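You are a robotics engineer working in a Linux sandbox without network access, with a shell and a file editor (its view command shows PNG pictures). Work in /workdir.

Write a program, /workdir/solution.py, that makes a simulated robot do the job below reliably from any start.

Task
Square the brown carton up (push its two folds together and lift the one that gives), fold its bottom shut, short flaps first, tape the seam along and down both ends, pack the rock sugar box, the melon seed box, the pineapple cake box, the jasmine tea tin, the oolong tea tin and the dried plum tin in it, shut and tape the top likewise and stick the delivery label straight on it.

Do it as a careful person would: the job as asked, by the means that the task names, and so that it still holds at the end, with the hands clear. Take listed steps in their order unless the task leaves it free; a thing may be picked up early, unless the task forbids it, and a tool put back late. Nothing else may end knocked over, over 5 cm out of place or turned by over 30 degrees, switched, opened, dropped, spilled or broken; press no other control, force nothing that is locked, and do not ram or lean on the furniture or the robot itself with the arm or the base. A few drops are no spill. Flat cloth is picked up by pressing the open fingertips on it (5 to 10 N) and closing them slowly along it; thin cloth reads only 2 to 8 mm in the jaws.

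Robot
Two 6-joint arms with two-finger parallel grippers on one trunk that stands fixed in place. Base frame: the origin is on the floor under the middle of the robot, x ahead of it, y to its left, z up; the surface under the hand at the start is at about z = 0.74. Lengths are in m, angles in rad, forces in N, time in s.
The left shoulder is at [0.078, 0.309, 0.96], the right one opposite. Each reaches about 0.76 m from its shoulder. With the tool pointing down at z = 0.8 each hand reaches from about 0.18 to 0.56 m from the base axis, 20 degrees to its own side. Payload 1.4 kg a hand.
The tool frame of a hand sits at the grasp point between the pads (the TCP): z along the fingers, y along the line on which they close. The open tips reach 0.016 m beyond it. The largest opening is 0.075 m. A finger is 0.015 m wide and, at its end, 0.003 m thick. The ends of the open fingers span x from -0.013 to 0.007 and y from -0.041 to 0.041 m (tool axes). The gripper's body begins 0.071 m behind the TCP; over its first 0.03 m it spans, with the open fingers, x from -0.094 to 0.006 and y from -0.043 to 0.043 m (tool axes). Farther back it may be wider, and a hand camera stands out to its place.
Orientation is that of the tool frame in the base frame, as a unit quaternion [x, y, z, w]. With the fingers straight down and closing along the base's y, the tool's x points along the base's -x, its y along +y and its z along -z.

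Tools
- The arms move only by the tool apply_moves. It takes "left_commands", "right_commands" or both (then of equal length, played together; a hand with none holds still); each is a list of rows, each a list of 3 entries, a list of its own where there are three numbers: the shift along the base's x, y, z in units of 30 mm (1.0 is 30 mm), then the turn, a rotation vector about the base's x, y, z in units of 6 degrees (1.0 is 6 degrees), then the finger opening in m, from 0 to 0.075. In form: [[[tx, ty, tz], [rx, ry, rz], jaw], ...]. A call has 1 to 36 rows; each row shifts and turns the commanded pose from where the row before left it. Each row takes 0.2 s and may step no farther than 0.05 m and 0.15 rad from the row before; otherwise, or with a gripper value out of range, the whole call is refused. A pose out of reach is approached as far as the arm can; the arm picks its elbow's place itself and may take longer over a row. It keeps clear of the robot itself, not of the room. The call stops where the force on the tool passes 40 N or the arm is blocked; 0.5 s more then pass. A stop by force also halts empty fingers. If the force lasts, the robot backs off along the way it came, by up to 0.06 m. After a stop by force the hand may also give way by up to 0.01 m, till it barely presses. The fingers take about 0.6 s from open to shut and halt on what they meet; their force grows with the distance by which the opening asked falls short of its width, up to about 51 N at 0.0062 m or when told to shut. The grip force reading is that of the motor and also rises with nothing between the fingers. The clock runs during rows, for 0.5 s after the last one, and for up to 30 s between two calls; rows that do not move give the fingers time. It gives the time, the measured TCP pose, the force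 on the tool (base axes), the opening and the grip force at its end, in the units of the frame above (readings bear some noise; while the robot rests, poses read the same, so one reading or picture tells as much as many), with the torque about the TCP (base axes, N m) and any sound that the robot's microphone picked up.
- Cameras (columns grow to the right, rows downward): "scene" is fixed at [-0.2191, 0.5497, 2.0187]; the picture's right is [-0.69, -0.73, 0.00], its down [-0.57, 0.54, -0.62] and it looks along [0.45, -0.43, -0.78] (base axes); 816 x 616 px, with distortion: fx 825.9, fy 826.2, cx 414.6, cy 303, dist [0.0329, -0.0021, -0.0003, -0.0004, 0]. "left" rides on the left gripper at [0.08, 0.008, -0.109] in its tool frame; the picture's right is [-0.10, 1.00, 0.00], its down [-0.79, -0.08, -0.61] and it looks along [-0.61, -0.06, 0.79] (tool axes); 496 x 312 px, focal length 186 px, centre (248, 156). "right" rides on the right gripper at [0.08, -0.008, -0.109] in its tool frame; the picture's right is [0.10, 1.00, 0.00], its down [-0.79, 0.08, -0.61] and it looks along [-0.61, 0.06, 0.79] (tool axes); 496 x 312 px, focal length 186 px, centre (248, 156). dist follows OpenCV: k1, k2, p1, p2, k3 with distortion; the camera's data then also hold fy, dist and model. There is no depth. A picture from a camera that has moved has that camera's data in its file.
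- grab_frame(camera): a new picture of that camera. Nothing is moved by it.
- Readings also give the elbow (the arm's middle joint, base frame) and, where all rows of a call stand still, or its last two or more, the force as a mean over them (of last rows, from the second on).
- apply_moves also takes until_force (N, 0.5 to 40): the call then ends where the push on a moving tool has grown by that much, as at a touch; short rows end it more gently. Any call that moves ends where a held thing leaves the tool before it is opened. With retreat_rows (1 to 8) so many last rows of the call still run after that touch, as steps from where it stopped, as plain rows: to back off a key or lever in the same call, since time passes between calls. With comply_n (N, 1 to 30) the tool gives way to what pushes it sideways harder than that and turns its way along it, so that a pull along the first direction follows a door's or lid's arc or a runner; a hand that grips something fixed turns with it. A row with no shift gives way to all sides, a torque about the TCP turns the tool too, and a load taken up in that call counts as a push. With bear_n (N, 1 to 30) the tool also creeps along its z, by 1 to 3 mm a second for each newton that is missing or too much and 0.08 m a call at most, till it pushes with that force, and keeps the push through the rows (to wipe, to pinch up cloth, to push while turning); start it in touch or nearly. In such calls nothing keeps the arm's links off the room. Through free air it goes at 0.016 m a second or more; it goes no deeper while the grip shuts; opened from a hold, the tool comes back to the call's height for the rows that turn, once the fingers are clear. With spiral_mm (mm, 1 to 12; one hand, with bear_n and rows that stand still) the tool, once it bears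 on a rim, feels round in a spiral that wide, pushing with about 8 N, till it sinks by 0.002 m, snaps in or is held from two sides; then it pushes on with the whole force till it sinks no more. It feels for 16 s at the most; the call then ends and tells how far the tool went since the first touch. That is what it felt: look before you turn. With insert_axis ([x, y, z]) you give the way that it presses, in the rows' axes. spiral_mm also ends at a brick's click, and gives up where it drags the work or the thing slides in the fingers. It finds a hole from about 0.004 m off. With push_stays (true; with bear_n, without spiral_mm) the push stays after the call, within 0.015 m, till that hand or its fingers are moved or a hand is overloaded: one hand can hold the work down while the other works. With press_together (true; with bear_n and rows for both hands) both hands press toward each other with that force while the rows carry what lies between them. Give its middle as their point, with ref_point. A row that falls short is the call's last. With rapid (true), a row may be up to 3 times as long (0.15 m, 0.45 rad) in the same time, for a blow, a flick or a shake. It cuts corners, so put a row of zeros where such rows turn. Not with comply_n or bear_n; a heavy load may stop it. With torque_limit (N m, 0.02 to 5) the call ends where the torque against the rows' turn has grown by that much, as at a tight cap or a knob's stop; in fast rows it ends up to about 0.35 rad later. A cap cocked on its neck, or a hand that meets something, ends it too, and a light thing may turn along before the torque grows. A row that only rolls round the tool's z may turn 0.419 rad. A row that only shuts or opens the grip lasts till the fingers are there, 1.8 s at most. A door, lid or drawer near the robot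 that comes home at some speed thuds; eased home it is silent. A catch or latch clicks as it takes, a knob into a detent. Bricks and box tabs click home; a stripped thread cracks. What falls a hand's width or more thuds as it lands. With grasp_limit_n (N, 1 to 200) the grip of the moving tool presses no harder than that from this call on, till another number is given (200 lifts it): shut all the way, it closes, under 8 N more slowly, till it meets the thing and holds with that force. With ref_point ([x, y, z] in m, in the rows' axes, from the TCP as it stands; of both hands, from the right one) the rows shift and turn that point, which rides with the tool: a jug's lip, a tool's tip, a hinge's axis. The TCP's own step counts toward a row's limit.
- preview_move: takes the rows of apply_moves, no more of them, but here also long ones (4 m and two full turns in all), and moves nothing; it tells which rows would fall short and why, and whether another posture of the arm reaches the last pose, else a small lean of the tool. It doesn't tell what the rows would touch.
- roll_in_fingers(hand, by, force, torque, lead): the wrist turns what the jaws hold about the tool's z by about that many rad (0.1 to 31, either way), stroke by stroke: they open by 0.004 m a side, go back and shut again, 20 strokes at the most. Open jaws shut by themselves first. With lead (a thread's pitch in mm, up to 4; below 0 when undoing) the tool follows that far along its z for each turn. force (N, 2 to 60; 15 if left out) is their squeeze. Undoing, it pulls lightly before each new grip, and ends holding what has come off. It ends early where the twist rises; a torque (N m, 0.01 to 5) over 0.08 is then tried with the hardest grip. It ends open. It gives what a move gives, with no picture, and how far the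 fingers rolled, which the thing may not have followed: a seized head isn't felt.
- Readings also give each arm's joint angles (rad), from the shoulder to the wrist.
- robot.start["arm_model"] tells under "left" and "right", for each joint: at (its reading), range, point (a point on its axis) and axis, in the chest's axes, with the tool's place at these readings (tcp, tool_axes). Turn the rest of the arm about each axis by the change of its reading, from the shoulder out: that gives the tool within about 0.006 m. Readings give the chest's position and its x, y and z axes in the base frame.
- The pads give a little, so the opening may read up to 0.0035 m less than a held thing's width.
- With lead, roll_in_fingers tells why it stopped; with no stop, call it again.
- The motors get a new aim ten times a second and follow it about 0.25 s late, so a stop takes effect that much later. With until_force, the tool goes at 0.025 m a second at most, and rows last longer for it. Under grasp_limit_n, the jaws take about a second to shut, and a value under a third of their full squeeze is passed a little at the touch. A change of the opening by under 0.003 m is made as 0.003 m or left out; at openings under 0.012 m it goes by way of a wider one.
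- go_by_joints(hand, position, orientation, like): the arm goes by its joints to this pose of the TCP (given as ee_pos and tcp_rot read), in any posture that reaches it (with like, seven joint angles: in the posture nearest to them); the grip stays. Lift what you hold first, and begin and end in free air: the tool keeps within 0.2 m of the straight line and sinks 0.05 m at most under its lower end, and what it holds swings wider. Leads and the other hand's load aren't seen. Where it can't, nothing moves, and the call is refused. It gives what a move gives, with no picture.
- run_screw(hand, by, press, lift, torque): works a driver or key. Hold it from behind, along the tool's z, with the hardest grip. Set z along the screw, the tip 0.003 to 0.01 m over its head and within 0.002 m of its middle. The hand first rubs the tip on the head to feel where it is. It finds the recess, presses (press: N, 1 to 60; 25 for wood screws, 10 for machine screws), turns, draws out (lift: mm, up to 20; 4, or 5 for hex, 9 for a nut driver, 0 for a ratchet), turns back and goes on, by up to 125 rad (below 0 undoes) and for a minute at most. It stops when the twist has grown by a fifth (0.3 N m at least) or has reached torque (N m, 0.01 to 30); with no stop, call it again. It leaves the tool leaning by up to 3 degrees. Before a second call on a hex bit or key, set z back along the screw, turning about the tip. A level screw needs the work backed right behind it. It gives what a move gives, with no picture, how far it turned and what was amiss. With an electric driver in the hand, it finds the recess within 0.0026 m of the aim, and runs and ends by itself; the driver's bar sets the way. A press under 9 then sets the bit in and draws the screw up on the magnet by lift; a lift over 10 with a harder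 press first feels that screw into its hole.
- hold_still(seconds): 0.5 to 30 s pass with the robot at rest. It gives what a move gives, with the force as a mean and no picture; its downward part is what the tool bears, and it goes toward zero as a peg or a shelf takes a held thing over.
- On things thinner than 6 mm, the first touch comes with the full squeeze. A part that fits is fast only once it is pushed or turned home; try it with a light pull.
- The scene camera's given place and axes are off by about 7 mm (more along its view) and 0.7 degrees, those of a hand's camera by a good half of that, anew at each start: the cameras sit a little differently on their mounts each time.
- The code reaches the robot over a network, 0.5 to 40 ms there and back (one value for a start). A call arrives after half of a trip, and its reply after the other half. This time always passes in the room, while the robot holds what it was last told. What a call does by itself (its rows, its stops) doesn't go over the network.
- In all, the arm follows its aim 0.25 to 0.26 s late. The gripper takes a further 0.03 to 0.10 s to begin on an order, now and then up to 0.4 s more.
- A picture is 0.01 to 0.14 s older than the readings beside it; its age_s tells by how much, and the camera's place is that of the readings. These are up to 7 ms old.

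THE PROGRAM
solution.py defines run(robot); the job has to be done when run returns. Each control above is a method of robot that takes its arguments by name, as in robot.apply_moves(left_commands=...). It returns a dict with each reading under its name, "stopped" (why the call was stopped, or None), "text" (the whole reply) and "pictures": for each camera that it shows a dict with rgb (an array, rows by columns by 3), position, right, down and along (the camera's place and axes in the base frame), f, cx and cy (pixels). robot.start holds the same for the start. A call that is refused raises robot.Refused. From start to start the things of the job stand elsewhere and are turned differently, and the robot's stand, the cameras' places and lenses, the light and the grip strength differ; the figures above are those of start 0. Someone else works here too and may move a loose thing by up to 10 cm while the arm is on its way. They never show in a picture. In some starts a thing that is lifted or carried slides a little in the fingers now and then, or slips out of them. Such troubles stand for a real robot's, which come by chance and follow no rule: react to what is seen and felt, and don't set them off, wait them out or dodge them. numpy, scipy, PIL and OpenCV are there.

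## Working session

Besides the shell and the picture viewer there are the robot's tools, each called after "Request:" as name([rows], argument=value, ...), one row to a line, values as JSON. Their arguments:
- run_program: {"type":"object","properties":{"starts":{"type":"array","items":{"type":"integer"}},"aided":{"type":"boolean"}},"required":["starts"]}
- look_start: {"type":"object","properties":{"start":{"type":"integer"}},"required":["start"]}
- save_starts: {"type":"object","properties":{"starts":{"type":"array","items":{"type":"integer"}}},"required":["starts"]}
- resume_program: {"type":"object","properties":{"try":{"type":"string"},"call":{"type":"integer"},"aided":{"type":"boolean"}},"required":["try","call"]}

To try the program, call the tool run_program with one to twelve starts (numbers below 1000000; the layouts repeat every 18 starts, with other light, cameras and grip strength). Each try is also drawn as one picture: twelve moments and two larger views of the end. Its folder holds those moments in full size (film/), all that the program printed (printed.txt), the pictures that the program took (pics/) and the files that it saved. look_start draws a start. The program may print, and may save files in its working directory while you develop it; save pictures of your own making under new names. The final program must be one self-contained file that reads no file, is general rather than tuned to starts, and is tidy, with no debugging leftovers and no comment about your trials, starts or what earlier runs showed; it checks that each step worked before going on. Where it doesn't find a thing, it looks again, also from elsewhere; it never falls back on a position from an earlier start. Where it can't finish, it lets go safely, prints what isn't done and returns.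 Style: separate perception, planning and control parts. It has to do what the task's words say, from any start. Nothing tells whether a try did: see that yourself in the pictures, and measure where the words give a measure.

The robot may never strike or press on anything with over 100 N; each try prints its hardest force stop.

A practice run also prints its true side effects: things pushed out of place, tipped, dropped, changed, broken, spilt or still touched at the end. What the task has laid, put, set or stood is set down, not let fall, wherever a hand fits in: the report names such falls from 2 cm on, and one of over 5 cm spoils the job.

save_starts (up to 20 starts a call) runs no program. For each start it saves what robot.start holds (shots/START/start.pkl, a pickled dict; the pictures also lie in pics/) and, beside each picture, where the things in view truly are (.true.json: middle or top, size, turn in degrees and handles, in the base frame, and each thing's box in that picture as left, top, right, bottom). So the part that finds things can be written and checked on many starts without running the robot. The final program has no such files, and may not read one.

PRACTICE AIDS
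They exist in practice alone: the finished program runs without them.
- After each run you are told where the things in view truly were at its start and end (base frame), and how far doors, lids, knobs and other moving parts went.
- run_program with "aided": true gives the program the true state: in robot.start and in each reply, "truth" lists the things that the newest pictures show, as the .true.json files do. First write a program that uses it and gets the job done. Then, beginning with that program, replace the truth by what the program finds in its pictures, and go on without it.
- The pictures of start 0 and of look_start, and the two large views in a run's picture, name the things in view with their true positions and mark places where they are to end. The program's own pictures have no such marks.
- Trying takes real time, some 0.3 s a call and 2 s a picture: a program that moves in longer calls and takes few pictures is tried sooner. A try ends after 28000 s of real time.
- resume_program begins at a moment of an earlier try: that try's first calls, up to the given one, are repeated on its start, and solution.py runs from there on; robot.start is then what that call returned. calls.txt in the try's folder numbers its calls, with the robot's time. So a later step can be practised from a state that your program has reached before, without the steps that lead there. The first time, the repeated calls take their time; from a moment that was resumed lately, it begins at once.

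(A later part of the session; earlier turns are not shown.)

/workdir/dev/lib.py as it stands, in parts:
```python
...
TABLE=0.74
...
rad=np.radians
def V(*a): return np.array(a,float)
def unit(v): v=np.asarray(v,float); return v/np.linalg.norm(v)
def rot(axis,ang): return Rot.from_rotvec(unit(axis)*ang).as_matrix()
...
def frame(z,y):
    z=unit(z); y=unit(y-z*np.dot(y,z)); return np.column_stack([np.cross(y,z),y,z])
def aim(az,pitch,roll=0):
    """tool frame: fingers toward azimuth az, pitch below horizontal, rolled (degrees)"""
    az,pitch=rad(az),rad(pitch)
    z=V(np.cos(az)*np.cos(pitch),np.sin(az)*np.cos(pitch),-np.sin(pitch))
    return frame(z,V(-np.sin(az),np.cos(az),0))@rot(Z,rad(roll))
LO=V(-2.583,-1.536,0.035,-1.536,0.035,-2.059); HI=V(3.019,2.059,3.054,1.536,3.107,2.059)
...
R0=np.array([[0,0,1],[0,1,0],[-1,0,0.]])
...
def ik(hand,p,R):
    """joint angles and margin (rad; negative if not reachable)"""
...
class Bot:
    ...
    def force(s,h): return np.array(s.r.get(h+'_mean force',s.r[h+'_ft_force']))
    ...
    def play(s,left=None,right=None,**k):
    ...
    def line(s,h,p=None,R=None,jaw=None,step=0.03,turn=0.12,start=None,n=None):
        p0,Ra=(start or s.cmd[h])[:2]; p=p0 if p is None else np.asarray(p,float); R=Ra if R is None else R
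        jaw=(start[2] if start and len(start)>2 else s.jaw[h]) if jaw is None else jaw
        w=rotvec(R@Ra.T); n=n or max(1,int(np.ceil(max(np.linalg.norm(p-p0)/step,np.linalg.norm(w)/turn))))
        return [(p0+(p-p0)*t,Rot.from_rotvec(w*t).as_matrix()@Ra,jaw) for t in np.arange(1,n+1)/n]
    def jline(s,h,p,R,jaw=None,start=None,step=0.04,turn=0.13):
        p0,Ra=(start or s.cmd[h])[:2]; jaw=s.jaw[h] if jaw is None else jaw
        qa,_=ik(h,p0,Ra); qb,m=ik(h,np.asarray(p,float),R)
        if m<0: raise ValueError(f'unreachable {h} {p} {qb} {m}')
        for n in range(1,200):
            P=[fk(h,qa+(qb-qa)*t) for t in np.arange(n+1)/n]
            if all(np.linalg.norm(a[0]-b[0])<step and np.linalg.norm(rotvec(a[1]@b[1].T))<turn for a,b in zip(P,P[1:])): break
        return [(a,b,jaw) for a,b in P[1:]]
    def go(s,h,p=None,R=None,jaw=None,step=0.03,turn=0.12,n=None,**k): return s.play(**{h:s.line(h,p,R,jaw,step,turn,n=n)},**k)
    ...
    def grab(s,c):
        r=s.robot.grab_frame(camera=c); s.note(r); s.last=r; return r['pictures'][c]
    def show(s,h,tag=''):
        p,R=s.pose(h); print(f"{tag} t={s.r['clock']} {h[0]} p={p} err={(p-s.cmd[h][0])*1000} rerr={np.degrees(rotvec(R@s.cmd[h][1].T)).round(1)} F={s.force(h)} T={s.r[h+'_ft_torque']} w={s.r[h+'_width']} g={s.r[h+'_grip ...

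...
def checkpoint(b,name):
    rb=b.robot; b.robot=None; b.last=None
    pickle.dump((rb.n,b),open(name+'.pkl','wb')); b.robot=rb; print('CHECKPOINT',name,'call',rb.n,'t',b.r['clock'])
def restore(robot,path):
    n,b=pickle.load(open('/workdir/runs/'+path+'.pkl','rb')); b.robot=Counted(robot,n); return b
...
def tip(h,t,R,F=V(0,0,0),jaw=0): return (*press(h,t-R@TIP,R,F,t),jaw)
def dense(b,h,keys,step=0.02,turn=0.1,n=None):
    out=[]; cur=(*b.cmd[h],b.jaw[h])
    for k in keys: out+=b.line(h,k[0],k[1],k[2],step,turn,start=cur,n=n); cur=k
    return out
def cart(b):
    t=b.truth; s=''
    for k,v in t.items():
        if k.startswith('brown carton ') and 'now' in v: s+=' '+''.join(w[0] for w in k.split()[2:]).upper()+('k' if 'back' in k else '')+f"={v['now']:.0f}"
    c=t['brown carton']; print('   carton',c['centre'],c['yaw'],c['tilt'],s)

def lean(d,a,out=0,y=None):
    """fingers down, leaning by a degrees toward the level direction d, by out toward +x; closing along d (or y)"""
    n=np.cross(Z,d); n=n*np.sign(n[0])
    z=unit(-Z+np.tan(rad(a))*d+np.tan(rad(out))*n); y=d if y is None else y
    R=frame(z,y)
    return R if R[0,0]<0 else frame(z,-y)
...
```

Request:
resume_program(try="017_start0", call=54, aided=true)

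```text
start 0: the program ran to its end; ended at 85 s after 17 calls; force stops 0; side effects: none; picture: runs/018_start0/film.png
truly, at the start (base frame, m): brown carton middle [0.411, -0.158, 0.742], turned -86.0 degrees; rock sugar box middle [0.603, 0.145, 0.758], turned 8.0 degrees; brown carton inside top [0.366, -0.162, 0.818], turned -86.0 degrees; melon seed box middle [0.45, 0.15, 0.759], turned 157.0 degrees; pineapple cake box middle [0.66, -0.007, 0.755], turned -118.0 degrees; jasmine tea tin middle [0.34, 0.171, 0.76], turned -101.0 degrees; oolong tea tin middle [0.47, 0.046, 0.76], turned 104.0 degrees; dried plum tin middle [0.544, 0.015, 0.757], turned -81.0 degrees; delivery label middle [0.629, -0.14, 0.815], turned -90.0 degrees; brown carton front bottom flap middle [0.322, -0.165, 0.742], turned to 0.0 degrees (shut 90.0, open 0.0); brown carton left bottom flap middle [0.324, -0.13, 0.748], turned to 0.0 degrees (shut 90.0, open 0.0); brown carton back bottom flap middle [0.333, -0.314, 0.751], turned to 0.0 degrees (shut 90.0, open 0.0); brown carton left wall middle [0.408, -0.123, 0.748], turned to 2.0 degrees (shut 90.0, open 0.0); brown carton back wall middle [0.422, -0.308, 0.751], turned to 178.0 degrees (shut 90.0, open 0.0); brown carton front top flap middle [0.5, -0.152, 0.742], turned to 0.0 degrees (shut 90.0, open 0.0); brown carton left top flap middle [0.493, -0.117, 0.748], turned to 0.0 degrees (shut 90.0, open 0.0)
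truly, at the end (base frame, m): brown carton middle [0.4, -0.066, 0.742], turned -83.0 degrees; rock sugar box middle [0.603, 0.145, 0.758], turned 8.0 degrees; melon seed box middle [0.449, 0.151, 0.759], turned 155.0 degrees; pineapple cake box middle [0.66, -0.007, 0.755], turned -118.0 degrees; jasmine tea tin middle [0.34, 0.171, 0.76], turned -101.0 degrees; oolong tea tin middle [0.482, 0.103, 0.76], turned 111.0 degrees; dried plum tin middle [0.58, 0.035, 0.757], turned -88.0 degrees; delivery label middle [0.63, -0.14, 0.821], turned -90.0 degrees; brown carton back wall middle [0.403, -0.094, 0.893], turned to 100.9 degrees (shut 90.0, open 0.0); brown carton right wall middle [0.415, -0.191, 0.817], turned to 79.1 degrees (shut 90.0, open 0.0); brown carton back bottom flap middle [0.315, -0.105, 0.893], turned to 0.0 degrees (shut 90.0, open 0.0); brown carton left wall middle [0.388, 0.031, 0.818], turned to 79.1 degrees (shut 90.0, open 0.0); brown carton right bottom flap middle [0.331, -0.2, 0.817], turned to 1.2 degrees (shut 90.0, open 0.0); brown carton back top flap middle [0.492, -0.083, 0.893], turned to 0.0 degrees (shut 90.0, open 0.0); brown carton left bottom flap middle [0.304, 0.021, 0.818], turned to 0.2 degrees (shut 90.0, open 0.0); brown carton right top flap middle [0.499, -0.181, 0.817], turned to -0.0 degrees (shut 90.0, open 0.0)
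truly, parts that move: brown carton front bottom flap turns from 90 (shut) to 0 (open) degrees: 0 at the start, 0 to 0.6 on the way, 0.2 at the end; brown carton left bottom flap turns from 90 (shut) to 0 (open) degrees: 0 at the start, 0 to 0.2 on the way, 0.2 at the end; brown carton back bottom flap turns from 90 (shut) to 0 (open) degrees: 0 at the start, 0 to 0 on the way, 0 at the end; brown carton left wall turns from 90 (shut) to 0 (open) degrees: 2 at the start, 2 to 135 on the way, 79.1 at the end; brown carton back wall turns from 90 (shut) to 0 (open) degrees: 178 at the start, 45 to 178 on the way, 100.9 at the end; brown carton front top flap turns from 90 (shut) to 0 (open) degrees: 0 at the start, 0 to 0 on the way, 0 at the end; brown carton left top flap turns from 90 (shut) to 0 (open) degrees: 0 at the start, 0 to 1.3 on the way, 0.9 at the end; brown carton right wall turns from 90 (shut) to 0 (open) degrees: 108.4 at the start, 65.2 to 135 on the way, 79.1 at the end
left [-0.0113  0.1112  0.0025] [-1.8  3.3  0.2]
right [ 0.0124 -0.1108  0.0024] [ 0.1 -3.8 -0.4]
   carton [0.4, -0.104, 0.743] -84.0 1  FBF=0 LBF=0 BBFk=0 LW=90 BWk=90 FTF=0 LTF=1 BTFk=0 RBF=1 RW=90 RTF=-0
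[ 0.16  3.26 -0.15] [ 0.66 -3.57 -0.45] {'name': 'brown carton inside', 'top': [0.395, -0.107, 0.818], 'size': [0.208, 0.138], 'yaw': -84.0}
   carton [0.395, -0.094, 0.755] -85.0 7  FBF=0 LBF=0 BBFk=0 LW=75 BWk=105 FTF=0 LTF=1 BTFk=0 RBF=1 RW=75 RTF=-0
[-0.1   2.17 -0.54] [ 0.   -1.71 -0.83] {'name': 'brown carton inside', 'top': [0.395, -0.107, 0.818], 'size': [0.208, 0.138], 'yaw': -84.0}
   carton [0.399, -0.09, 0.77] -82.0 15  FBF=0 LBF=0 BBFk=0 LW=65 BWk=115 FTF=0 LTF=1 BTFk=0 RBF=1 RW=65 RTF=-0
[-0.61  1.07 -0.11] [ 0.03 -1.15 -1.32] {'name': 'brown carton inside', 'top': [0.395, -0.107, 0.818], 'size': [0.208, 0.138], 'yaw': -84.0}
   carton [0.4, -0.066, 0.742] -83.0 0  FBF=0 LBF=0 BBFk=0 LW=79 BWk=101 FTF=0 LTF=1 BTFk=0 RBF=1 RW=79 RTF=-0
[-0.02 -0.28 -0.58] [-0.02 -0.05 -0.28] {'name': 'brown carton inside', 'top': [0.395, -0.107, 0.818], 'size': [0.208, 0.138], 'yaw': -84.0}
   carton [0.4, -0.066, 0.742] -83.0 0  FBF=0 LBF=0 BBFk=0 LW=79 BWk=101 FTF=0 LTF=1 BTFk=0 RBF=1 RW=79 RTF=-0
[-0.39  0.24 -0.43] [-1.04  0.18 -0.35] {'name': 'brown carton inside', 'top': [0.395, -0.107, 0.818], 'size': [0.208, 0.138], 'yaw': -84.0}
   carton [0.4, -0.066, 0.742] -83.0 0  FBF=0 LBF=0 BBFk=0 LW=79 BWk=101 FTF=0 LTF=1 BTFk=0 RBF=1 RW=79 RTF=-0
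[-0.11 -0.18 -0.2 ] [-0.18  0.13 -0.18] {'name': 'brown carton inside', 'top': [0.395, -0.107, 0.818], 'size': [0.208, 0.138], 'yaw': -84.0}
CHECKPOINT b call 71 t 85.4
```

```bash
cd /workdir
cat > dev/t1.py <<'E'
from lib import *
for (cx,cy,yaw) in ((0.40,-0.066,-83),(0.4,-0.15,-90),(0.45,-0.1,-110),(0.4,-0.1,-60)):
 e=V(np.cos(rad(yaw)),np.sin(rad(yaw)),0); f=np.cross(Z,e)
 for h,s in (('left',1),('right',-1)):
  res=[]
  for g in range(-60,61,15):
    for flip in (1,-1):
     for al in (-0.06,0,0.06):
        m=9
        z=np.cos(rad(g))*f+np.sin(rad(g))*e; R0_=frame(z,flip*Z)
        for k in np.linspace(0,1,7):
            Q=rot(-e,rad(90*k)); R=Q@R0_
            c=V(cx,cy,TABLE+0.075*np.cos(k*np.pi/2)+0.125*np.sin(k*np.pi/2)+0.01)
            p=c+Q@(-0.1*f+0.075*Z+al*e); q,mg=ik(h,p,R); m=min(m,mg)
        if m>0.02: res.append((round(float(m),2),g,flip,al))
  print(cx,cy,yaw,h,*sorted(res)[::-1][:6])
E
cd dev; python3 t1.py
```

```text
0.4 -0.066 -83 left
0.4 -0.066 -83 right
0.4 -0.15 -90 left
0.4 -0.15 -90 right
0.45 -0.1 -110 left
0.45 -0.1 -110 right
0.4 -0.1 -60 left (0.38, 60, 1, 0.06) (0.33, 45, 1, 0) (0.19, 60, 1, 0) (0.19, 45, 1, 0.06) (0.15, 45, 1, -0.06) (0.09, 30, 1, -0.06)
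0.4 -0.1 -60 right
```

```bash
cd /workdir; cat > dev/t1.py <<'E'
from lib import *
cx,cy,yaw=0.40,-0.066,-83
e=V(np.cos(rad(yaw)),np.sin(rad(yaw)),0); f=np.cross(Z,e)
for h,g,flip,al in (('left',45,1,0),('left',45,-1,0),('right',-45,1,0),('right',-45,-1,0)):
        z=np.cos(rad(g))*f+np.sin(rad(g))*e; R0_=frame(z,flip*Z)
        print(h,g,flip)
        for k in np.linspace(0,1,4):
            Q=rot(-e,rad(90*k)); R=Q@R0_
            c=V(cx,cy,TABLE+0.075*np.cos(k*np.pi/2)+0.125*np.sin(k*np.pi/2)+0.01)
            p=c+Q@(-0.1*f+0.075*Z+al*e); q,mg=ik(h,p,R); print(p,q.round(2),round(mg,2))
print(LO,HI)
E
cd dev; python3 t1.py
```

```text
left 45 1
[ 0.3007 -0.0782  0.9   ] [ 1.31  0.77  2.44 -1.64  2.22 -1.57] -0.11
[ 0.3513 -0.072   0.9924] [ 1.1   0.12  2.22 -0.39  1.91 -1.05] 0.83
[ 0.4148 -0.0642  1.0199] [ 0.82  0.25  1.65  0.34  1.44 -0.79] 1.2
[ 0.4744 -0.0569  0.975 ] [ 0.59  0.73  0.97  0.86  1.01 -0.69] 0.34
left 45 -1
[ 0.3007 -0.0782  0.9   ] [ 1.05  0.76  2.62 -1.8   1.96  1.57] -0.27
[ 0.3513 -0.072   0.9924] [ 0.87  0.09  2.41 -0.57  1.69  2.  ] 0.05
[ 0.4148 -0.0642  1.0199] [0.65 0.19 1.93 0.14 1.31 2.24] -0.19
[ 0.4744 -0.0569  0.975 ] [0.49 0.58 1.45 0.59 0.95 2.35] -0.29
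right -45 1
[ 0.3007 -0.0782  0.9   ] [ 0.35  0.9   2.96 -2.29  1.02  1.57] -0.76
[ 0.3513 -0.072   0.9924] [ 0.29 -0.16  2.62 -0.44  0.94  1.68] 0.38
[ 0.4148 -0.0642  1.0199] [0.25 0.13 1.95 0.44 0.85 1.71] 0.35
[ 0.4744 -0.0569  0.975 ] [0.22 0.68 1.25 1.12 0.79 1.7 ] 0.35
right -45 -1
[ 0.3007 -0.0782  0.9   ] [ 0.85  1.06  3.05 -2.54  1.51 -1.57] -1.0
[ 0.3513 -0.072   0.9924] [ 0.63 -0.39  2.65 -0.31  1.24 -1.31] 0.4
[ 0.4148 -0.0642  1.0199] [ 0.45  0.01  1.88  0.51  0.98 -1.23] 0.83
[ 0.4744 -0.0569  0.975 ] [ 0.35  0.68  1.01  1.23  0.81 -1.25] 0.31
[-2.583 -1.536  0.035 -1.536  0.035 -2.059] [3.019 2.059 3.054 1.536 3.107 2.059]
```

```bash
cd /workdir; cat > solution.py <<'E'
import sys; sys.path.insert(0,'/workdir/dev')
from lib import *
def run(robot):
    b=restore(robot,'018_start0/b')
    c=b.truth['brown carton']; yaw=c['yaw']
    e=V(np.cos(rad(yaw)),np.sin(rad(yaw)),0); f=np.cross(Z,e); M=V(*c['centre']); M[2]=TABLE+0.078
    G=V(*b.truth['brown carton back wall']['centre'])-0.105*f-0.035*e
    g=60; z=np.cos(rad(g))*f+np.sin(rad(g))*e; R=frame(z,Z)
    b.play(right=b.jline('right',V(0.35,-0.42,1.0),aim(0,70)),left=b.line('left',b.cmd['left'][0]+V(0,0.06,0.03)))
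    P0=G-0.035*f-0.01*z
    print(ik('left',P0,R),ik('left',G,R))
    b.play(left=b.jline('left',P0-0.1*e+0.05*Z,R,0.05)); b.go('left',P0); b.show('left'); b.grab('left')
    b.go('left',G); b.go('left',jaw=0,n=4); b.show('left'); cart(b); b.grab('left')
    off=G-M
    for k in np.linspace(0,1,5)[1:]:
        Q=rot(-e,rad(90*k)); c=M-0.02*f*k; c[2]=TABLE+0.078*np.cos(k*np.pi/2)+0.127*np.sin(k*np.pi/2)+0.012
        b.go('left',c+Q@off,Q@R,step=0.02); b.show('left'); cart(b)
    b.grab('scene')
    b.go('left',b.cmd['left'][0]-0.02*Z,n=4); b.show('left'); cart(b)
    b.go('left',jaw=0.04,n=4); cart(b)
    p,R=b.cmd['left']; b.go('left',p+0.05*Z-0.05*e); b.grab('scene'); b.go('left',n=1); cart(b)
    checkpoint(b,'b')
E
```

```text
(no output)
```

Request:
resume_program(try="018_start0", call=71, aided=true)

```text
start 0: the program crashed; ended at 87 s after 1 calls; force stops 0; side effects: none; picture: runs/019_start0/film.png
truly, at the start (base frame, m): brown carton middle [0.411, -0.158, 0.742], turned -86.0 degrees; rock sugar box middle [0.603, 0.145, 0.758], turned 8.0 degrees; brown carton inside top [0.366, -0.162, 0.818], turned -86.0 degrees; melon seed box middle [0.45, 0.15, 0.759], turned 157.0 degrees; pineapple cake box middle [0.66, -0.007, 0.755], turned -118.0 degrees; jasmine tea tin middle [0.34, 0.171, 0.76], turned -101.0 degrees; oolong tea tin middle [0.47, 0.046, 0.76], turned 104.0 degrees; dried plum tin middle [0.544, 0.015, 0.757], turned -81.0 degrees; delivery label middle [0.629, -0.14, 0.815], turned -90.0 degrees; brown carton front bottom flap middle [0.322, -0.165, 0.742], turned to 0.0 degrees (shut 90.0, open 0.0); brown carton left bottom flap middle [0.324, -0.13, 0.748], turned to 0.0 degrees (shut 90.0,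 open 0.0); brown carton back bottom flap middle [0.333, -0.314, 0.751], turned to 0.0 degrees (shut 90.0, open 0.0); brown carton left wall middle [0.408, -0.123, 0.748], turned to 2.0 degrees (shut 90.0, open 0.0); brown carton back wall middle [0.422, -0.308, 0.751], turned to 178.0 degrees (shut 90.0, open 0.0); brown carton front top flap middle [0.5, -0.152, 0.742], turned to 0.0 degrees (shut 90.0, open 0.0); brown carton left top flap middle [0.493, -0.117, 0.748], turned to 0.0 degrees (shut 90.0, open 0.0)
truly, at the end (base frame, m): brown carton middle [0.4, -0.066, 0.742], turned -83.0 degrees; rock sugar box middle [0.603, 0.145, 0.758], turned 8.0 degrees; melon seed box middle [0.449, 0.151, 0.759], turned 155.0 degrees; pineapple cake box middle [0.66, -0.007, 0.755], turned -118.0 degrees; jasmine tea tin middle [0.34, 0.171, 0.76], turned -101.0 degrees; oolong tea tin middle [0.482, 0.103, 0.76], turned 111.0 degrees; dried plum tin middle [0.58, 0.035, 0.757], turned -88.0 degrees; delivery label middle [0.63, -0.14, 0.821], turned -90.0 degrees; brown carton left wall middle [0.388, 0.031, 0.818], turned to 79.1 degrees (shut 90.0, open 0.0); brown carton back wall middle [0.403, -0.094, 0.893], turned to 100.9 degrees (shut 90.0, open 0.0); brown carton left bottom flap middle [0.304, 0.021, 0.818], turned to 0.2 degrees (shut 90.0, open 0.0); brown carton left top flap middle [0.473, 0.041, 0.818], turned to 0.9 degrees (shut 90.0, open 0.0); brown carton back bottom flap middle [0.315, -0.105, 0.893], turned to 0.0 degrees (shut 90.0, open 0.0); brown carton back top flap middle [0.492, -0.083, 0.893], turned to 0.0 degrees (shut 90.0, open 0.0); brown carton right bottom flap middle [0.331, -0.2, 0.817], turned to 1.2 degrees (shut 90.0, open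 0.0); brown carton front bottom flap middle [0.312, -0.077, 0.742], turned to 0.2 degrees (shut 90.0, open 0.0)
truly, parts that move: brown carton front bottom flap turns from 90 (shut) to 0 (open) degrees: 0 at the start, 0 to 0.2 on the way, 0.2 at the end; brown carton left bottom flap turns from 90 (shut) to 0 (open) degrees: 0 at the start, 0 to 0.2 on the way, 0.2 at the end; brown carton back bottom flap turns from 90 (shut) to 0 (open) degrees: 0 at the start, 0 to 0 on the way, 0 at the end; brown carton left wall turns from 90 (shut) to 0 (open) degrees: 2 at the start, 2 to 91.6 on the way, 79.1 at the end; brown carton back wall turns from 90 (shut) to 0 (open) degrees: 178 at the start, 88.4 to 178 on the way, 100.9 at the end; brown carton front top flap turns from 90 (shut) to 0 (open) degrees: 0 at the start, 0 to 0 on the way, 0 at the end; brown carton left top flap turns from 90 (shut) to 0 (open) degrees: 0 at the start, 0 to 0.9 on the way, 0.9 at the end; brown carton right bottom flap turns from 90 (shut) to 0 (open) degrees: 1.4 at the start, 1.2 to 1.4 on the way, 1.2 at the end
(array([ 1.3511,  0.7952,  2.6426, -1.867 ,  1.9969, -1.5708]), np.float64(-0.33096814765191196)) (array([ 1.2133,  0.7931,  2.5829, -1.8051,  1.8591, -1.5708]), np.float64(-0.26914472656993205))
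Traceback (most recent call last):
  File "solution.py", line 12, in run
    b.play(left=b.jline('left',P0-0.1*e+0.05*Z,R,0.05)); b.go('left',P0); b.show('left'); b.grab('left')
                ~~~~~~~^^^^^^^^^^^^^^^^^^^^^^^^^^^^^^^
  File "/workdir/dev/lib.py", line 89, in jline
    if m<0: raise ValueError(f'unreachable {h} {p} {qb} {m}')
            ^^^^^^^^^^^^^^^^^^^^^^^^^^^^^^^^^^^^^^^^^^^^^^^^^
ValueError: unreachable left [0.2416 0.0309 0.943 ] [ 1.2936  0.5222  3.0857 -2.0371  1.9393 -1.5708] -0.5010533446541166
```

```bash
cd /workdir; cat > dev/t1.py <<'E'
from lib import *
for (cx,cy,yaw) in ((0.40,-0.066,-83),(0.4,-0.15,-90),(0.45,-0.1,-110),(0.4,-0.1,-60)):
 e=V(np.cos(rad(yaw)),np.sin(rad(yaw)),0); f=np.cross(Z,e)
 for h,s in (('left',1),('right',-1)):
  for be in (15,25,35):
   res=[]
   for g in range(-60,61,15):
    for flip in (1,-1):
     for al in (0,):
        m=9
        z=np.cos(rad(g))*f+np.sin(rad(g))*e; R0_=frame(z,flip*Z)
        for k in np.linspace(-0.01,1,7):
            Q=rot(-e,rad(90*k)); R=rot(-e,rad(max(be,90*k)))@R0_
            c=V(cx,cy,TABLE+0.075*np.cos(k*np.pi/2)+0.125*np.sin(k*np.pi/2)+0.01)
            p=c+Q@(-0.1*f+0.075*Z+al*e)
            if k<0: p=p-0.04*R[:,2]
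            q,mg=ik(h,p,R); m=min(m,mg)
        if m>0.02: res.append((round(float(m),2),g,flip))
   print(cx,cy,yaw,h,be,*sorted(res)[::-1][:4])
E
cd dev; python3 t1.py
```

```text
0.4 -0.066 -83 left 15 (0.3, 45, 1)
0.4 -0.066 -83 left 25 (0.34, 45, 1) (0.27, 60, 1)
0.4 -0.066 -83 left 35 (0.35, 60, 1) (0.34, 45, 1)
0.4 -0.066 -83 right 15
0.4 -0.066 -83 right 25 (0.14, -60, 1)
0.4 -0.066 -83 right 35 (0.2, -60, 1) (0.11, -30, -1) (0.08, -15, 1) (0.05, -45, 1)
0.4 -0.15 -90 left 15 (0.16, 60, 1)
0.4 -0.15 -90 left 25 (0.25, 60, 1)
0.4 -0.15 -90 left 35 (0.25, 60, 1)
0.4 -0.15 -90 right 15 (0.06, -60, 1)
0.4 -0.15 -90 right 25 (0.13, -60, 1) (0.05, -15, -1)
0.4 -0.15 -90 right 35 (0.22, -60, 1) (0.06, -15, -1) (0.03, -30, -1)
0.45 -0.1 -110 left 15
0.45 -0.1 -110 left 25
0.45 -0.1 -110 left 35
0.45 -0.1 -110 right 15 (0.27, -30, -1) (0.07, -45, -1)
0.45 -0.1 -110 right 25 (0.27, -30, -1) (0.16, -45, -1)
0.45 -0.1 -110 right 35 (0.27, -30, -1) (0.24, -45, -1) (0.06, -60, -1)
0.4 -0.1 -60 left 15 (0.46, 60, 1) (0.39, 45, 1) (0.07, 30, 1)
0.4 -0.1 -60 left 25 (0.68, 60, 1) (0.49, 45, 1) (0.07, 30, 1)
0.4 -0.1 -60 left 35 (0.81, 60, 1) (0.62, 45, 1) (0.07, 30, 1)
0.4 -0.1 -60 right 15
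0.4 -0.1 -60 right 25
0.4 -0.1 -60 right 35
```

```bash
cd /workdir; cat > solution.py <<'E'
import sys; sys.path.insert(0,'/workdir/dev')
from lib import *
def run(robot):
    b=restore(robot,'018_start0/b')
    c=b.truth['brown carton']; yaw=c['yaw']
    e=V(np.cos(rad(yaw)),np.sin(rad(yaw)),0); f=np.cross(Z,e); M=V(*c['centre']); M[2]=TABLE+0.078
    G=V(*b.truth['brown carton back wall']['centre'])-0.107*f-0.02*e
    g=45; z=np.cos(rad(g))*f+np.sin(rad(g))*e; R0=frame(z,Z); R=rot(-e,rad(22))@R0
    b.play(right=b.jline('right',V(0.35,-0.42,1.0),aim(0,70)),left=b.line('left',b.cmd['left'][0]+V(0,0.06,0.03)))
    P0=G-0.05*R[:,2]-0.012*Z
    b.play(left=b.jline('left',P0-0.06*e+0.04*Z-0.01*f,R,0.06)); b.go('left',P0); b.show('left'); b.grab('left')
    b.go('left',G); b.go('left',jaw=0,n=4); b.show('left'); cart(b); b.grab('left')
    off=G-M
    for k in np.linspace(0,1,5)[1:]:
        Q=rot(-e,rad(90*k)); c=M-0.02*f*k; c[2]=TABLE+0.078*np.cos(k*np.pi/2)+0.127*np.sin(k*np.pi/2)+0.012
        b.go('left',c+Q@off,Q@R0,step=0.02); b.show('left'); cart(b)
    b.grab('scene')
    b.go('left',b.cmd['left'][0]-0.02*Z,n=4); b.show('left'); cart(b)
    b.go('left',jaw=0.04,n=4); cart(b)
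    p,R=b.cmd['left']; b.go('left',p+0.05*Z-0.07*e); b.grab('scene'); b.go('left',n=1); cart(b)
    checkpoint(b,'b')
E
```

```text
(no output)
```

Request:
resume_program(try="018_start0", call=71, aided=true)

```text
start 0: the program ran to its end; ended at 106 s after 17 calls; force stops 0; side effects: none; picture: runs/020_start0/film.png
truly, at the start (base frame, m): brown carton middle [0.411, -0.158, 0.742], turned -86.0 degrees; rock sugar box middle [0.603, 0.145, 0.758], turned 8.0 degrees; brown carton inside top [0.366, -0.162, 0.818], turned -86.0 degrees; melon seed box middle [0.45, 0.15, 0.759], turned 157.0 degrees; pineapple cake box middle [0.66, -0.007, 0.755], turned -118.0 degrees; jasmine tea tin middle [0.34, 0.171, 0.76], turned -101.0 degrees; oolong tea tin middle [0.47, 0.046, 0.76], turned 104.0 degrees; dried plum tin middle [0.544, 0.015, 0.757], turned -81.0 degrees; delivery label middle [0.629, -0.14, 0.815], turned -90.0 degrees; brown carton front bottom flap middle [0.322, -0.165, 0.742], turned to 0.0 degrees (shut 90.0, open 0.0); brown carton left bottom flap middle [0.324, -0.13, 0.748], turned to 0.0 degrees (shut 90.0, open 0.0); brown carton back bottom flap middle [0.333, -0.314, 0.751], turned to 0.0 degrees (shut 90.0, open 0.0); brown carton left wall middle [0.408, -0.123, 0.748], turned to 2.0 degrees (shut 90.0, open 0.0); brown carton back wall middle [0.422, -0.308, 0.751], turned to 178.0 degrees (shut 90.0, open 0.0); brown carton front top flap middle [0.5, -0.152, 0.742], turned to 0.0 degrees (shut 90.0, open 0.0); brown carton left top flap middle [0.493, -0.117, 0.748], turned to 0.0 degrees (shut 90.0, open 0.0)
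truly, at the end (base frame, m): brown carton middle [0.307, -0.074, 0.866], turned -80.0 degrees; rock sugar box middle [0.603, 0.145, 0.758], turned 8.0 degrees; brown carton inside top [0.383, -0.062, 0.911], turned -80.0 degrees; melon seed box middle [0.449, 0.151, 0.759], turned 155.0 degrees; pineapple cake box middle [0.66, -0.007, 0.755], turned -118.0 degrees; jasmine tea tin middle [0.34, 0.171, 0.76], turned -101.0 degrees; oolong tea tin middle [0.482, 0.103, 0.76], turned 111.0 degrees; dried plum tin middle [0.58, 0.035, 0.757], turned -88.0 degrees; delivery label middle [0.63, -0.14, 0.821], turned -90.0 degrees; brown carton left bottom flap middle [0.365, 0.025, 0.951], turned to 0.2 degrees (shut 90.0, open 0.0); brown carton back bottom flap middle [0.462, -0.095, 0.955], turned to -4.1 degrees (shut 90.0, open 0.0); brown carton left wall middle [0.365, 0.025, 0.866], turned to 71.9 degrees (shut 90.0, open 0.0); brown carton front bottom flap middle [0.308, -0.074, 0.955], turned to 1.2 degrees (shut 90.0, open 0.0); brown carton back wall middle [0.459, -0.096, 0.866], turned to 108.1 degrees (shut 90.0, open 0.0); brown carton right bottom flap middle [0.401, -0.195, 0.951], turned to 1.2 degrees (shut 90.0, open 0.0); brown carton left top flap middle [0.365, 0.025, 0.782], turned to 0.2 degrees (shut 90.0, open 0.0)
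truly, parts that move: brown carton front bottom flap turns from 90 (shut) to 0 (open) degrees: 0 at the start, 0 to 1.3 on the way, 1.2 at the end; brown carton left bottom flap turns from 90 (shut) to 0 (open) degrees: 0 at the start, 0 to 0.2 on the way, 0.2 at the end; brown carton back bottom flap turns from 90 (shut) to 0 (open) degrees: 0 at the start, -19.4 to 1.6 on the way, -4.1 at the end; brown carton left wall turns from 90 (shut) to 0 (open) degrees: 2 at the start, 2 to 79.1 on the way, 71.9 at the end; brown carton back wall turns from 90 (shut) to 0 (open) degrees: 178 at the start, 100.9 to 178 on the way, 108.1 at the end; brown carton front top flap turns from 90 (shut) to 0 (open) degrees: 0 at the start, 0 to 0 on the way, 0 at the end; brown carton left top flap turns from 90 (shut) to 0 (open) degrees: 0 at the start, 0 to 0.9 on the way, 0.2 at the end; brown carton right wall turns from 90 (shut) to 0 (open) degrees: 79.1 at the start, 63.5 to 79.1 on the way, 71.9 at the end
 t=93.0 l p=[ 0.2549 -0.0542  0.8923] err=[-2.6149  1.8923 -1.9443] rerr=[-0.2 -0.1 -0.1] F=[-0.2  0.9  0.6] T=[0.03, -0.02, 0.0] w=0.0598 g=0.0
 t=95.7 l p=[ 0.2955 -0.0948  0.9097] err=[ 1.1398 -7.6109 16.7   ] rerr=[-1.3 -3.2 -1.1] F=[ 0.03 -0.77  1.95] T=[0.38, -0.4, -0.11] w=0.0027 g=50.8
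   carton [0.396, -0.052, 0.745] -85.0 2  FBF=1 LBF=0 BBFk=-19 LW=64 BWk=116 FTF=0 LTF=1 BTFk=0 RBF=1 RW=64 RTF=-0
 t=97.2 l p=[ 0.3245 -0.0801  0.9716] err=[ -1.5018   3.204  -11.4678] rerr=[ 1.9  0.3 -0.5] F=[-0.7  0.4 -1.4] T=[0.02, -0.04, 0.03] w=0.0027 g=51.1
   carton [0.374, -0.07, 0.782] -84.0 19  FBF=1 LBF=0 BBFk=-5 LW=78 BWk=102 FTF=0 LTF=1 BTFk=0 RBF=1 RW=78 RTF=-0
 t=98.5 l p=[ 0.3644 -0.0747  1.018 ] err=[-3.9048  3.4098 -7.9577] rerr=[ 1.3  0.3 -0. ] F=[-0.7  0.8 -1.7] T=[-0.05, -0.09, 0.04] w=0.0027 g=51.0
   carton [0.342, -0.075, 0.822] -82.0 40  FBF=1 LBF=0 BBFk=-7 LW=78 BWk=102 FTF=0 LTF=1 BTFk=0 RBF=1 RW=78 RTF=-0
 t=99.8 l p=[ 0.4137 -0.0698  1.027 ] err=[-0.3733  2.6902 -0.14  ] rerr=[ 0.4 -1.   0.2] F=[-0.4  1.2 -1.9] T=[0.04, -0.07, 0.01] w=0.0027 g=51.1
   carton [0.329, -0.082, 0.849] -81.0 60  FBF=1 LBF=0 BBFk=-9 LW=78 BWk=102 FTF=0 LTF=1 BTFk=0 RBF=1 RW=78 RTF=-0
 t=101.1 l p=[ 0.456  -0.0666  0.9844] err=[ 0.4159  0.7933 -2.0347] rerr=[ 0.  -1.2  0. ] F=[-1.8  1.7 -1.3] T=[-0.02, -0.05, 0.01] w=0.0027 g=51.4
   carton [0.309, -0.074, 0.867] -81.0 87  FBF=1 LBF=0 BBFk=-3 LW=72 BWk=108 FTF=0 LTF=1 BTFk=0 RBF=1 RW=72 RTF=-0
 t=102.4 l p=[ 0.4569 -0.0671  0.9772] err=[ 1.3159  0.2933 10.7653] rerr=[-0.6 -1.6  0.2] F=[ 0.7 -1.4  4.2] T=[0.43, 0.15, -0.02] w=0.0027 g=51.1
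   carton [0.307, -0.074, 0.867] -80.0 90  FBF=1 LBF=0 BBFk=-1 LW=72 BWk=108 FTF=0 LTF=1 BTFk=0 RBF=1 RW=72 RTF=-0
   carton [0.307, -0.074, 0.866] -80.0 90  FBF=1 LBF=0 BBFk=-4 LW=72 BWk=108 FTF=0 LTF=1 BTFk=0 RBF=1 RW=72 RTF=-0
   carton [0.307, -0.074, 0.866] -80.0 90  FBF=1 LBF=0 BBFk=-4 LW=72 BWk=108 FTF=0 LTF=0 BTFk=0 RBF=1 RW=72 RTF=-0
CHECKPOINT b call 88 t 106.0
```

```bash
cd /workdir
cat >> dev/lib.py <<'E'
def azim(v): return np.degrees(np.arctan2(v[1],v[0]))
def hd(a): return V(np.cos(rad(a)),np.sin(rad(a)),0)
def state(b,names='FBF BBF LBF RBF LW'):
    t=b.truth; s=''
    for k,v in t.items():
        if k.startswith('brown carton ') and 'now' in v:
            n=''.join(w[0] for w in k.split()[2:]).upper()
            if n in names.split(): s+=f" {n}={v['now']:.0f}"
    c=t['brown carton']; return f"{c['centre']} {c['yaw']} {c['tilt']}{s}"
E
cat > solution.py <<'E'
import sys; sys.path.insert(0,'/workdir/dev')
from lib import *
def run(robot):
    b=restore(robot,'020_start0/b')
    T=b.truth
    H={'left':V(*T['brown carton left bottom flap']['pivot']),'right':V(*T['brown carton right bottom flap']['pivot'])}
    ax=V(*T['brown carton left bottom flap']['axis']); n=unit(np.cross(Z,ax)); n*=np.sign(n@(H['right']-H['left'])); N={'left':n,'right':-n}
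    print(H,n)
    def key(h,be,r,pitch,jaw=0.03):
        t=H[h]+r*(np.cos(rad(be))*Z+np.sin(rad(be))*N[h])
        R=aim(azim(N[h])+(15 if h=='left' else -25),pitch)
        return tip(h,t,R,jaw=jaw)
    b.play(**{h:b.jline(h,*key(h,-25,0.1,40)) for h in H})
    for be,r,pitch in ((-20,0.065,40),(0,0.06,40),(20,0.057,42),(45,0.055,45),(70,0.055,50),(90,0.055,55),(110,0.055,60),(135,0.055,62),(110,0.055,60),(90,0.055,55),(60,0.06,55)):
        b.play(**{h:dense(b,h,[key(h,be,r,pitch)],n=4) for h in H}); b.go('left',n=2)
        print(be,b.force('left'),b.force('right'),state(b))
        if be in (45,135): b.grab('scene'); b.grab('left')
    b.play(**{h:b.line(h,b.cmd[h][0]+0.05*Z-0.1*N[h],aim(azim(N[h])+(15 if h=='left' else -25),40)) for h in H})
    b.grab('scene'); b.go('left',n=1); print(state(b))
    checkpoint(b,'b')
E
```

```text
(no output)
```

Request:
resume_program(try="020_start0", call=88, aided=true)

```text
start 0: the program ran to its end; ended at 135 s after 30 calls; force stops 0; side effects: tea carton back bottom is still touched; picture: runs/021_start0/film.png
truly, at the start (base frame, m): brown carton middle [0.411, -0.158, 0.742], turned -86.0 degrees; rock sugar box middle [0.603, 0.145, 0.758], turned 8.0 degrees; brown carton inside top [0.366, -0.162, 0.818], turned -86.0 degrees; melon seed box middle [0.45, 0.15, 0.759], turned 157.0 degrees; pineapple cake box middle [0.66, -0.007, 0.755], turned -118.0 degrees; jasmine tea tin middle [0.34, 0.171, 0.76], turned -101.0 degrees; oolong tea tin middle [0.47, 0.046, 0.76], turned 104.0 degrees; dried plum tin middle [0.544, 0.015, 0.757], turned -81.0 degrees; delivery label middle [0.629, -0.14, 0.815], turned -90.0 degrees; brown carton front bottom flap middle [0.322, -0.165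, 0.742], turned to 0.0 degrees (shut 90.0, open 0.0); brown carton left bottom flap middle [0.324, -0.13, 0.748], turned to 0.0 degrees (shut 90.0, open 0.0); brown carton back bottom flap middle [0.333, -0.314, 0.751], turned to 0.0 degrees (shut 90.0, open 0.0); brown carton left wall middle [0.408, -0.123, 0.748], turned to 2.0 degrees (shut 90.0, open 0.0); brown carton back wall middle [0.422, -0.308, 0.751], turned to 178.0 degrees (shut 90.0, open 0.0); brown carton front top flap middle [0.5, -0.152, 0.742], turned to 0.0 degrees (shut 90.0, open 0.0); brown carton left top flap middle [0.493, -0.117, 0.748], turned to 0.0 degrees (shut 90.0, open 0.0)
truly, at the end (base frame, m): brown carton middle [0.3, -0.055, 0.866], turned -35.0 degrees; rock sugar box middle [0.603, 0.145, 0.758], turned 8.0 degrees; brown carton inside top [0.345, 0.008, 0.911], turned -35.0 degrees; melon seed box middle [0.449, 0.151, 0.759], turned 155.0 degrees; pineapple cake box middle [0.66, -0.007, 0.755], turned -118.0 degrees; jasmine tea tin middle [0.34, 0.171, 0.76], turned -101.0 degrees; oolong tea tin middle [0.482, 0.103, 0.76], turned 111.0 degrees; dried plum tin middle [0.58, 0.035, 0.757], turned -88.0 degrees; delivery label middle [0.63, -0.14, 0.821], turned -90.0 degrees; brown carton left bottom flap middle [0.281, 0.038, 0.951], turned to 1.4 degrees (shut 90.0, open 0.0); brown carton back bottom flap middle [0.445, 0.005, 0.955], turned to -6.8 degrees (shut 90.0, open 0.0); brown carton front bottom flap middle [0.3, -0.056, 0.955], turned to -1.3 degrees (shut 90.0, open 0.0); brown carton left wall middle [0.281, 0.039, 0.866], turned to 56.1 degrees (shut 90.0, open 0.0); brown carton back wall middle [0.443, 0.001, 0.866], turned to 123.9 degrees (shut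 90.0, open 0.0); brown carton right bottom flap middle [0.461, -0.091, 0.951], turned to 1.3 degrees (shut 90.0, open 0.0); brown carton right wall middle [0.462, -0.092, 0.866], turned to 56.1 degrees (shut 90.0, open 0.0)
truly, parts that move: brown carton front bottom flap turns from 90 (shut) to 0 (open) degrees: 0 at the start, -7.5 to 1.3 on the way, -1.3 at the end; brown carton left bottom flap turns from 90 (shut) to 0 (open) degrees: 0 at the start, 0 to 8.4 on the way, 1.4 at the end; brown carton back bottom flap turns from 90 (shut) to 0 (open) degrees: 0 at the start, -19.4 to 1.6 on the way, -6.8 at the end; brown carton left wall turns from 90 (shut) to 0 (open) degrees: 2 at the start, 2 to 79.1 on the way, 56.1 at the end; brown carton back wall turns from 90 (shut) to 0 (open) degrees: 178 at the start, 100.9 to 178 on the way, 123.9 at the end; brown carton front top flap turns from 90 (shut) to 0 (open) degrees: 0 at the start, 0 to 0 on the way, 0 at the end; brown carton left top flap turns from 90 (shut) to 0 (open) degrees: 0 at the start, 0 to 0.9 on the way, 0.2 at the end; brown carton right wall turns from 90 (shut) to 0 (open) degrees: 79.1 at the start, 15.3 to 79.1 on the way, 56.1 at the end
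{'left': array([0.365, 0.025, 0.913]), 'right': array([ 0.401, -0.195,  0.913])} [-0.1498 -0.9887  0.    ]
-20 [0.14 0.18 0.41] [ 0.07 -0.28  0.3 ] [0.307, -0.074, 0.866] -80.0 90 FBF=1 LBF=0 BBF=-4 LW=72 RBF=1
0 [-0.46  0.89 -0.3 ] [-0.19 -0.71 -0.26] [0.307, -0.076, 0.866] -77.0 90 FBF=1 LBF=2 BBF=-4 LW=72 RBF=2
20 [-0.7   1.61 -0.29] [-0.23 -1.03  0.05] [0.28, -0.092, 0.866] -52.0 90 FBF=0 LBF=4 BBF=-4 LW=59 RBF=4
45 [-0.65  1.67  0.37] [-0.85 -1.66  0.  ] [0.271, -0.088, 0.866] -39.0 90 FBF=-1 LBF=4 BBF=-5 LW=44 RBF=4
70 [-1.22  2.23  3.91] [ 0.2  -2.3   1.42] [0.275, -0.082, 0.866] -32.0 90 FBF=-2 LBF=4 BBF=-6 LW=31 RBF=8
90 [-0.82  2.38  7.41] [-0.95 -2.48  2.6 ] [0.278, -0.076, 0.866] -29.0 90 FBF=-5 LBF=6 BBF=-10 LW=25 RBF=11
110 [-1.61  3.77 12.04] [-1.45 -3.33  5.  ] [0.281, -0.064, 0.866] -28.0 90 FBF=-6 LBF=8 BBF=-9 LW=18 RBF=10
   ! 126.6 stopped in row 2 (left hand): the held thing left the tool; the commanded pose is now the measured one []
135 [-2.77  3.31 15.93] [-2.05 -2.98  8.08] [0.282, -0.067, 0.866] -23.0 89 FBF=-6 LBF=7 BBF=-8 LW=17 RBF=8
110 [-2.1   2.21 11.22] [-0.15 -1.11 -0.1 ] [0.283, -0.065, 0.866] -23.0 90 FBF=-8 LBF=8 BBF=-7 LW=15 RBF=4
90 [ 0.59 -0.02  7.58] [ 0.35 -0.49 -0.15] [0.282, -0.066, 0.867] -25.0 90 FBF=-7 LBF=8 BBF=-8 LW=16 RBF=3
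60 [-0.6   0.52  1.3 ] [-0.55 -0.78 -0.96] [0.28, -0.072, 0.866] -25.0 86 FBF=-5 LBF=7 BBF=-9 LW=27 RBF=4
[0.3, -0.055, 0.866] -35.0 90 FBF=-1 LBF=1 BBF=-7 LW=56 RBF=1
CHECKPOINT b call 118 t 135.2
```

```bash
cd /workdir
cat > solution.py <<'E'
import sys; sys.path.insert(0,'/workdir/dev')
from lib import *
def fold(b,h,name,other):
    T=b.truth; H=V(*T[name]['pivot'])
    ax=V(*T[name]['axis']); n=unit(np.cross(Z,ax)); n*=np.sign(n@(V(*T[other]['pivot'])-H))
    def key(be,Fr,Ft,a,dr=0):
        r=np.cos(rad(be))*Z+np.sin(rad(be))*n; tg=np.cos(rad(be))*n-np.sin(rad(be))*Z
        R=lean(-n,a,32)
        s=np.interp(be,[0,45],[0.012,0])
        t=H+(0.075+dr-0.02)*r-(0.003+s*1.3)*tg
        return tip(h,t,R,Ft*tg-Fr*r)
    b.play(**{h:b.jline(h,*key(-15,0,0,0,0.035))})
    for be,Fr,Ft,a in ((-5,0,0,15),(0,4,0.5,15),(10,6,2,15),(20,6,2.5,15),(35,5,2.5,15),(50,3,2.5,10),(70,2,2.5,5),(90,1,2.5,0),(110,0,2.5,0),(130,0,2.5,0),(110,0,0,0),(90,0,0,0),(60,0,0,0),(30,0,0,0)):
        b.play(**{h:dense(b,h,[key(be,Fr,Ft,a)],n=4)}); b.go(h,n=2)
        print(be,b.force(h),state(b))
        if be in (20,130): b.grab('scene'); b.grab(h)
    b.go(h,b.cmd[h][0]+0.03*Z-0.1*n,lean(-n,0,45))
def run(robot):
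    b=restore(robot,'020_start0/b')
    b.play(left=b.jline('left',V(0.35,0.2,1.0),aim(-20,60),0))
    fold(b,'right','brown carton right bottom flap','brown carton left bottom flap')
    b.grab('scene'); b.go('left',n=1); print(state(b))
    checkpoint(b,'b')
E
```

```text
(no output)
```

Request:
resume_program(try="020_start0", call=88, aided=true)

```text
start 0: the program ran to its end; ended at 143 s after 37 calls; force stops 0; side effects: none; picture: runs/022_start0/film.png
truly, at the start (base frame, m): brown carton middle [0.411, -0.158, 0.742], turned -86.0 degrees; rock sugar box middle [0.603, 0.145, 0.758], turned 8.0 degrees; brown carton inside top [0.366, -0.162, 0.818], turned -86.0 degrees; melon seed box middle [0.45, 0.15, 0.759], turned 157.0 degrees; pineapple cake box middle [0.66, -0.007, 0.755], turned -118.0 degrees; jasmine tea tin middle [0.34, 0.171, 0.76], turned -101.0 degrees; oolong tea tin middle [0.47, 0.046, 0.76], turned 104.0 degrees; dried plum tin middle [0.544, 0.015, 0.757], turned -81.0 degrees; delivery label middle [0.629, -0.14, 0.815], turned -90.0 degrees; brown carton front bottom flap middle [0.322, -0.165, 0.742], turned to 0.0 degrees (shut 90.0, open 0.0); brown carton left bottom flap middle [0.324, -0.13, 0.748], turned to 0.0 degrees (shut 90.0, open 0.0); brown carton back bottom flap middle [0.333, -0.314, 0.751], turned to 0.0 degrees (shut 90.0, open 0.0); brown carton left wall middle [0.408, -0.123, 0.748], turned to 2.0 degrees (shut 90.0, open 0.0); brown carton back wall middle [0.422, -0.308, 0.751], turned to 178.0 degrees (shut 90.0, open 0.0); brown carton front top flap middle [0.5, -0.152, 0.742], turned to 0.0 degrees (shut 90.0, open 0.0); brown carton left top flap middle [0.493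, -0.117, 0.748], turned to 0.0 degrees (shut 90.0, open 0.0)
truly, at the end (base frame, m): brown carton middle [0.331, 0.003, 0.866], turned -82.0 degrees; rock sugar box middle [0.603, 0.145, 0.758], turned 8.0 degrees; brown carton inside top [0.407, 0.013, 0.911], turned -82.0 degrees; melon seed box middle [0.449, 0.151, 0.759], turned 155.0 degrees; jasmine tea tin middle [0.34, 0.171, 0.76], turned -101.0 degrees; delivery label middle [0.63, -0.14, 0.821], turned -90.0 degrees; brown carton left bottom flap middle [0.391, 0.094, 0.951], turned to 0.2 degrees (shut 90.0, open 0.0); brown carton right bottom flap middle [0.419, -0.125, 0.951], turned to 3.7 degrees (shut 90.0, open 0.0); brown carton left wall middle [0.391, 0.094, 0.866], turned to 66.8 degrees (shut 90.0, open 0.0); brown carton front bottom flap middle [0.331, 0.004, 0.955], turned to 1.2 degrees (shut 90.0, open 0.0); brown carton right wall middle [0.419, -0.127, 0.866], turned to 66.8 degrees (shut 90.0, open 0.0); brown carton back bottom flap middle [0.482, -0.036, 0.955], turned to -5.3 degrees (shut 90.0, open 0.0); brown carton right top flap middle [0.418, -0.128, 0.782], turned to -1.5 degrees (shut 90.0, open 0.0); brown carton back wall middle [0.479, -0.037, 0.866], turned to 113.2 degrees (shut 90.0, open 0.0); brown carton front top flap middle [0.33, 0.003, 0.778], turned to -0.6 degrees (shut 90.0, open 0.0); brown carton back top flap middle [0.478, -0.037, 0.778], turned to 1.7 degrees (shut 90.0, open 0.0)
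truly, parts that move: brown carton front bottom flap turns from 90 (shut) to 0 (open) degrees: 0 at the start, 0 to 1.2 on the way, 1.2 at the end; brown carton left bottom flap turns from 90 (shut) to 0 (open) degrees: 0 at the start, 0 to 0.2 on the way, 0.2 at the end; brown carton back bottom flap turns from 90 (shut) to 0 (open) degrees: 0 at the start, -5.3 to 0 on the way, -5.3 at the end; brown carton left wall turns from 90 (shut) to 0 (open) degrees: 2 at the start, 2 to 71.9 on the way, 66.8 at the end; brown carton back wall turns from 90 (shut) to 0 (open) degrees: 178 at the start, 108.1 to 178 on the way, 113.2 at the end; brown carton front top flap turns from 90 (shut) to 0 (open) degrees: 0 at the start, -10 to 0.9 on the way, -0.6 at the end; brown carton left top flap turns from 90 (shut) to 0 (open) degrees: 0 at the start, 0 to 0.2 on the way, 0.2 at the end; brown carton right bottom flap turns from 90 (shut) to 0 (open) degrees: 1.2 at the start, 1.2 to 15.2 on the way, 3.7 at the end
-5 [-0.51 -0.67 -0.07] [0.307, -0.074, 0.866] -80.0 90 FBF=1 LBF=0 BBF=-4 LW=72 RBF=1
0 [ 0.29 -1.37  0.99] [0.307, -0.074, 0.866] -80.0 90 FBF=1 LBF=0 BBF=-4 LW=72 RBF=2
10 [-0.32 -1.62  2.04] [0.307, -0.069, 0.866] -81.0 90 FBF=1 LBF=0 BBF=-4 LW=72 RBF=6
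20 [-0.72 -1.98  2.72] [0.308, -0.058, 0.866] -81.0 90 FBF=1 LBF=0 BBF=-4 LW=72 RBF=8
35 [-1.13 -2.43  4.61] [0.309, -0.052, 0.866] -81.0 90 FBF=1 LBF=0 BBF=-4 LW=68 RBF=12
50 [-0.18 -1.65  6.04] [0.314, -0.038, 0.866] -81.0 90 FBF=1 LBF=0 BBF=-5 LW=62 RBF=15
70 [-0.41 -0.63  2.07] [0.325, -0.002, 0.866] -82.0 90 FBF=1 LBF=0 BBF=-5 LW=67 RBF=4
90 [-1.37 -0.15  7.63] [0.327, -0.002, 0.866] -82.0 90 FBF=1 LBF=0 BBF=-5 LW=67 RBF=9
110 [-2.16  0.22 14.13] [0.333, -0.001, 0.866] -82.0 90 FBF=1 LBF=0 BBF=-5 LW=67 RBF=15
130 [-4.66  0.76 17.56] [0.339, -0.001, 0.866] -82.0 90 FBF=1 LBF=0 BBF=-5 LW=67 RBF=13
110 [-2.65 -1.33  9.21] [0.336, -0.001, 0.866] -82.0 90 FBF=1 LBF=0 BBF=-5 LW=67 RBF=14
90 [-1.26 -1.19  2.22] [0.331, -0.001, 0.866] -82.0 90 FBF=1 LBF=0 BBF=-5 LW=66 RBF=10
60 [-0.15  0.3  -0.23] [0.331, 0.003, 0.866] -82.0 90 FBF=1 LBF=0 BBF=-5 LW=67 RBF=4
30 [-0.31  0.3  -0.09] [0.331, 0.003, 0.866] -82.0 90 FBF=1 LBF=0 BBF=-5 LW=67 RBF=4
[0.331, 0.003, 0.866] -82.0 90 FBF=1 LBF=0 BBF=-5 LW=67 RBF=4
CHECKPOINT b call 125 t 143.0
```

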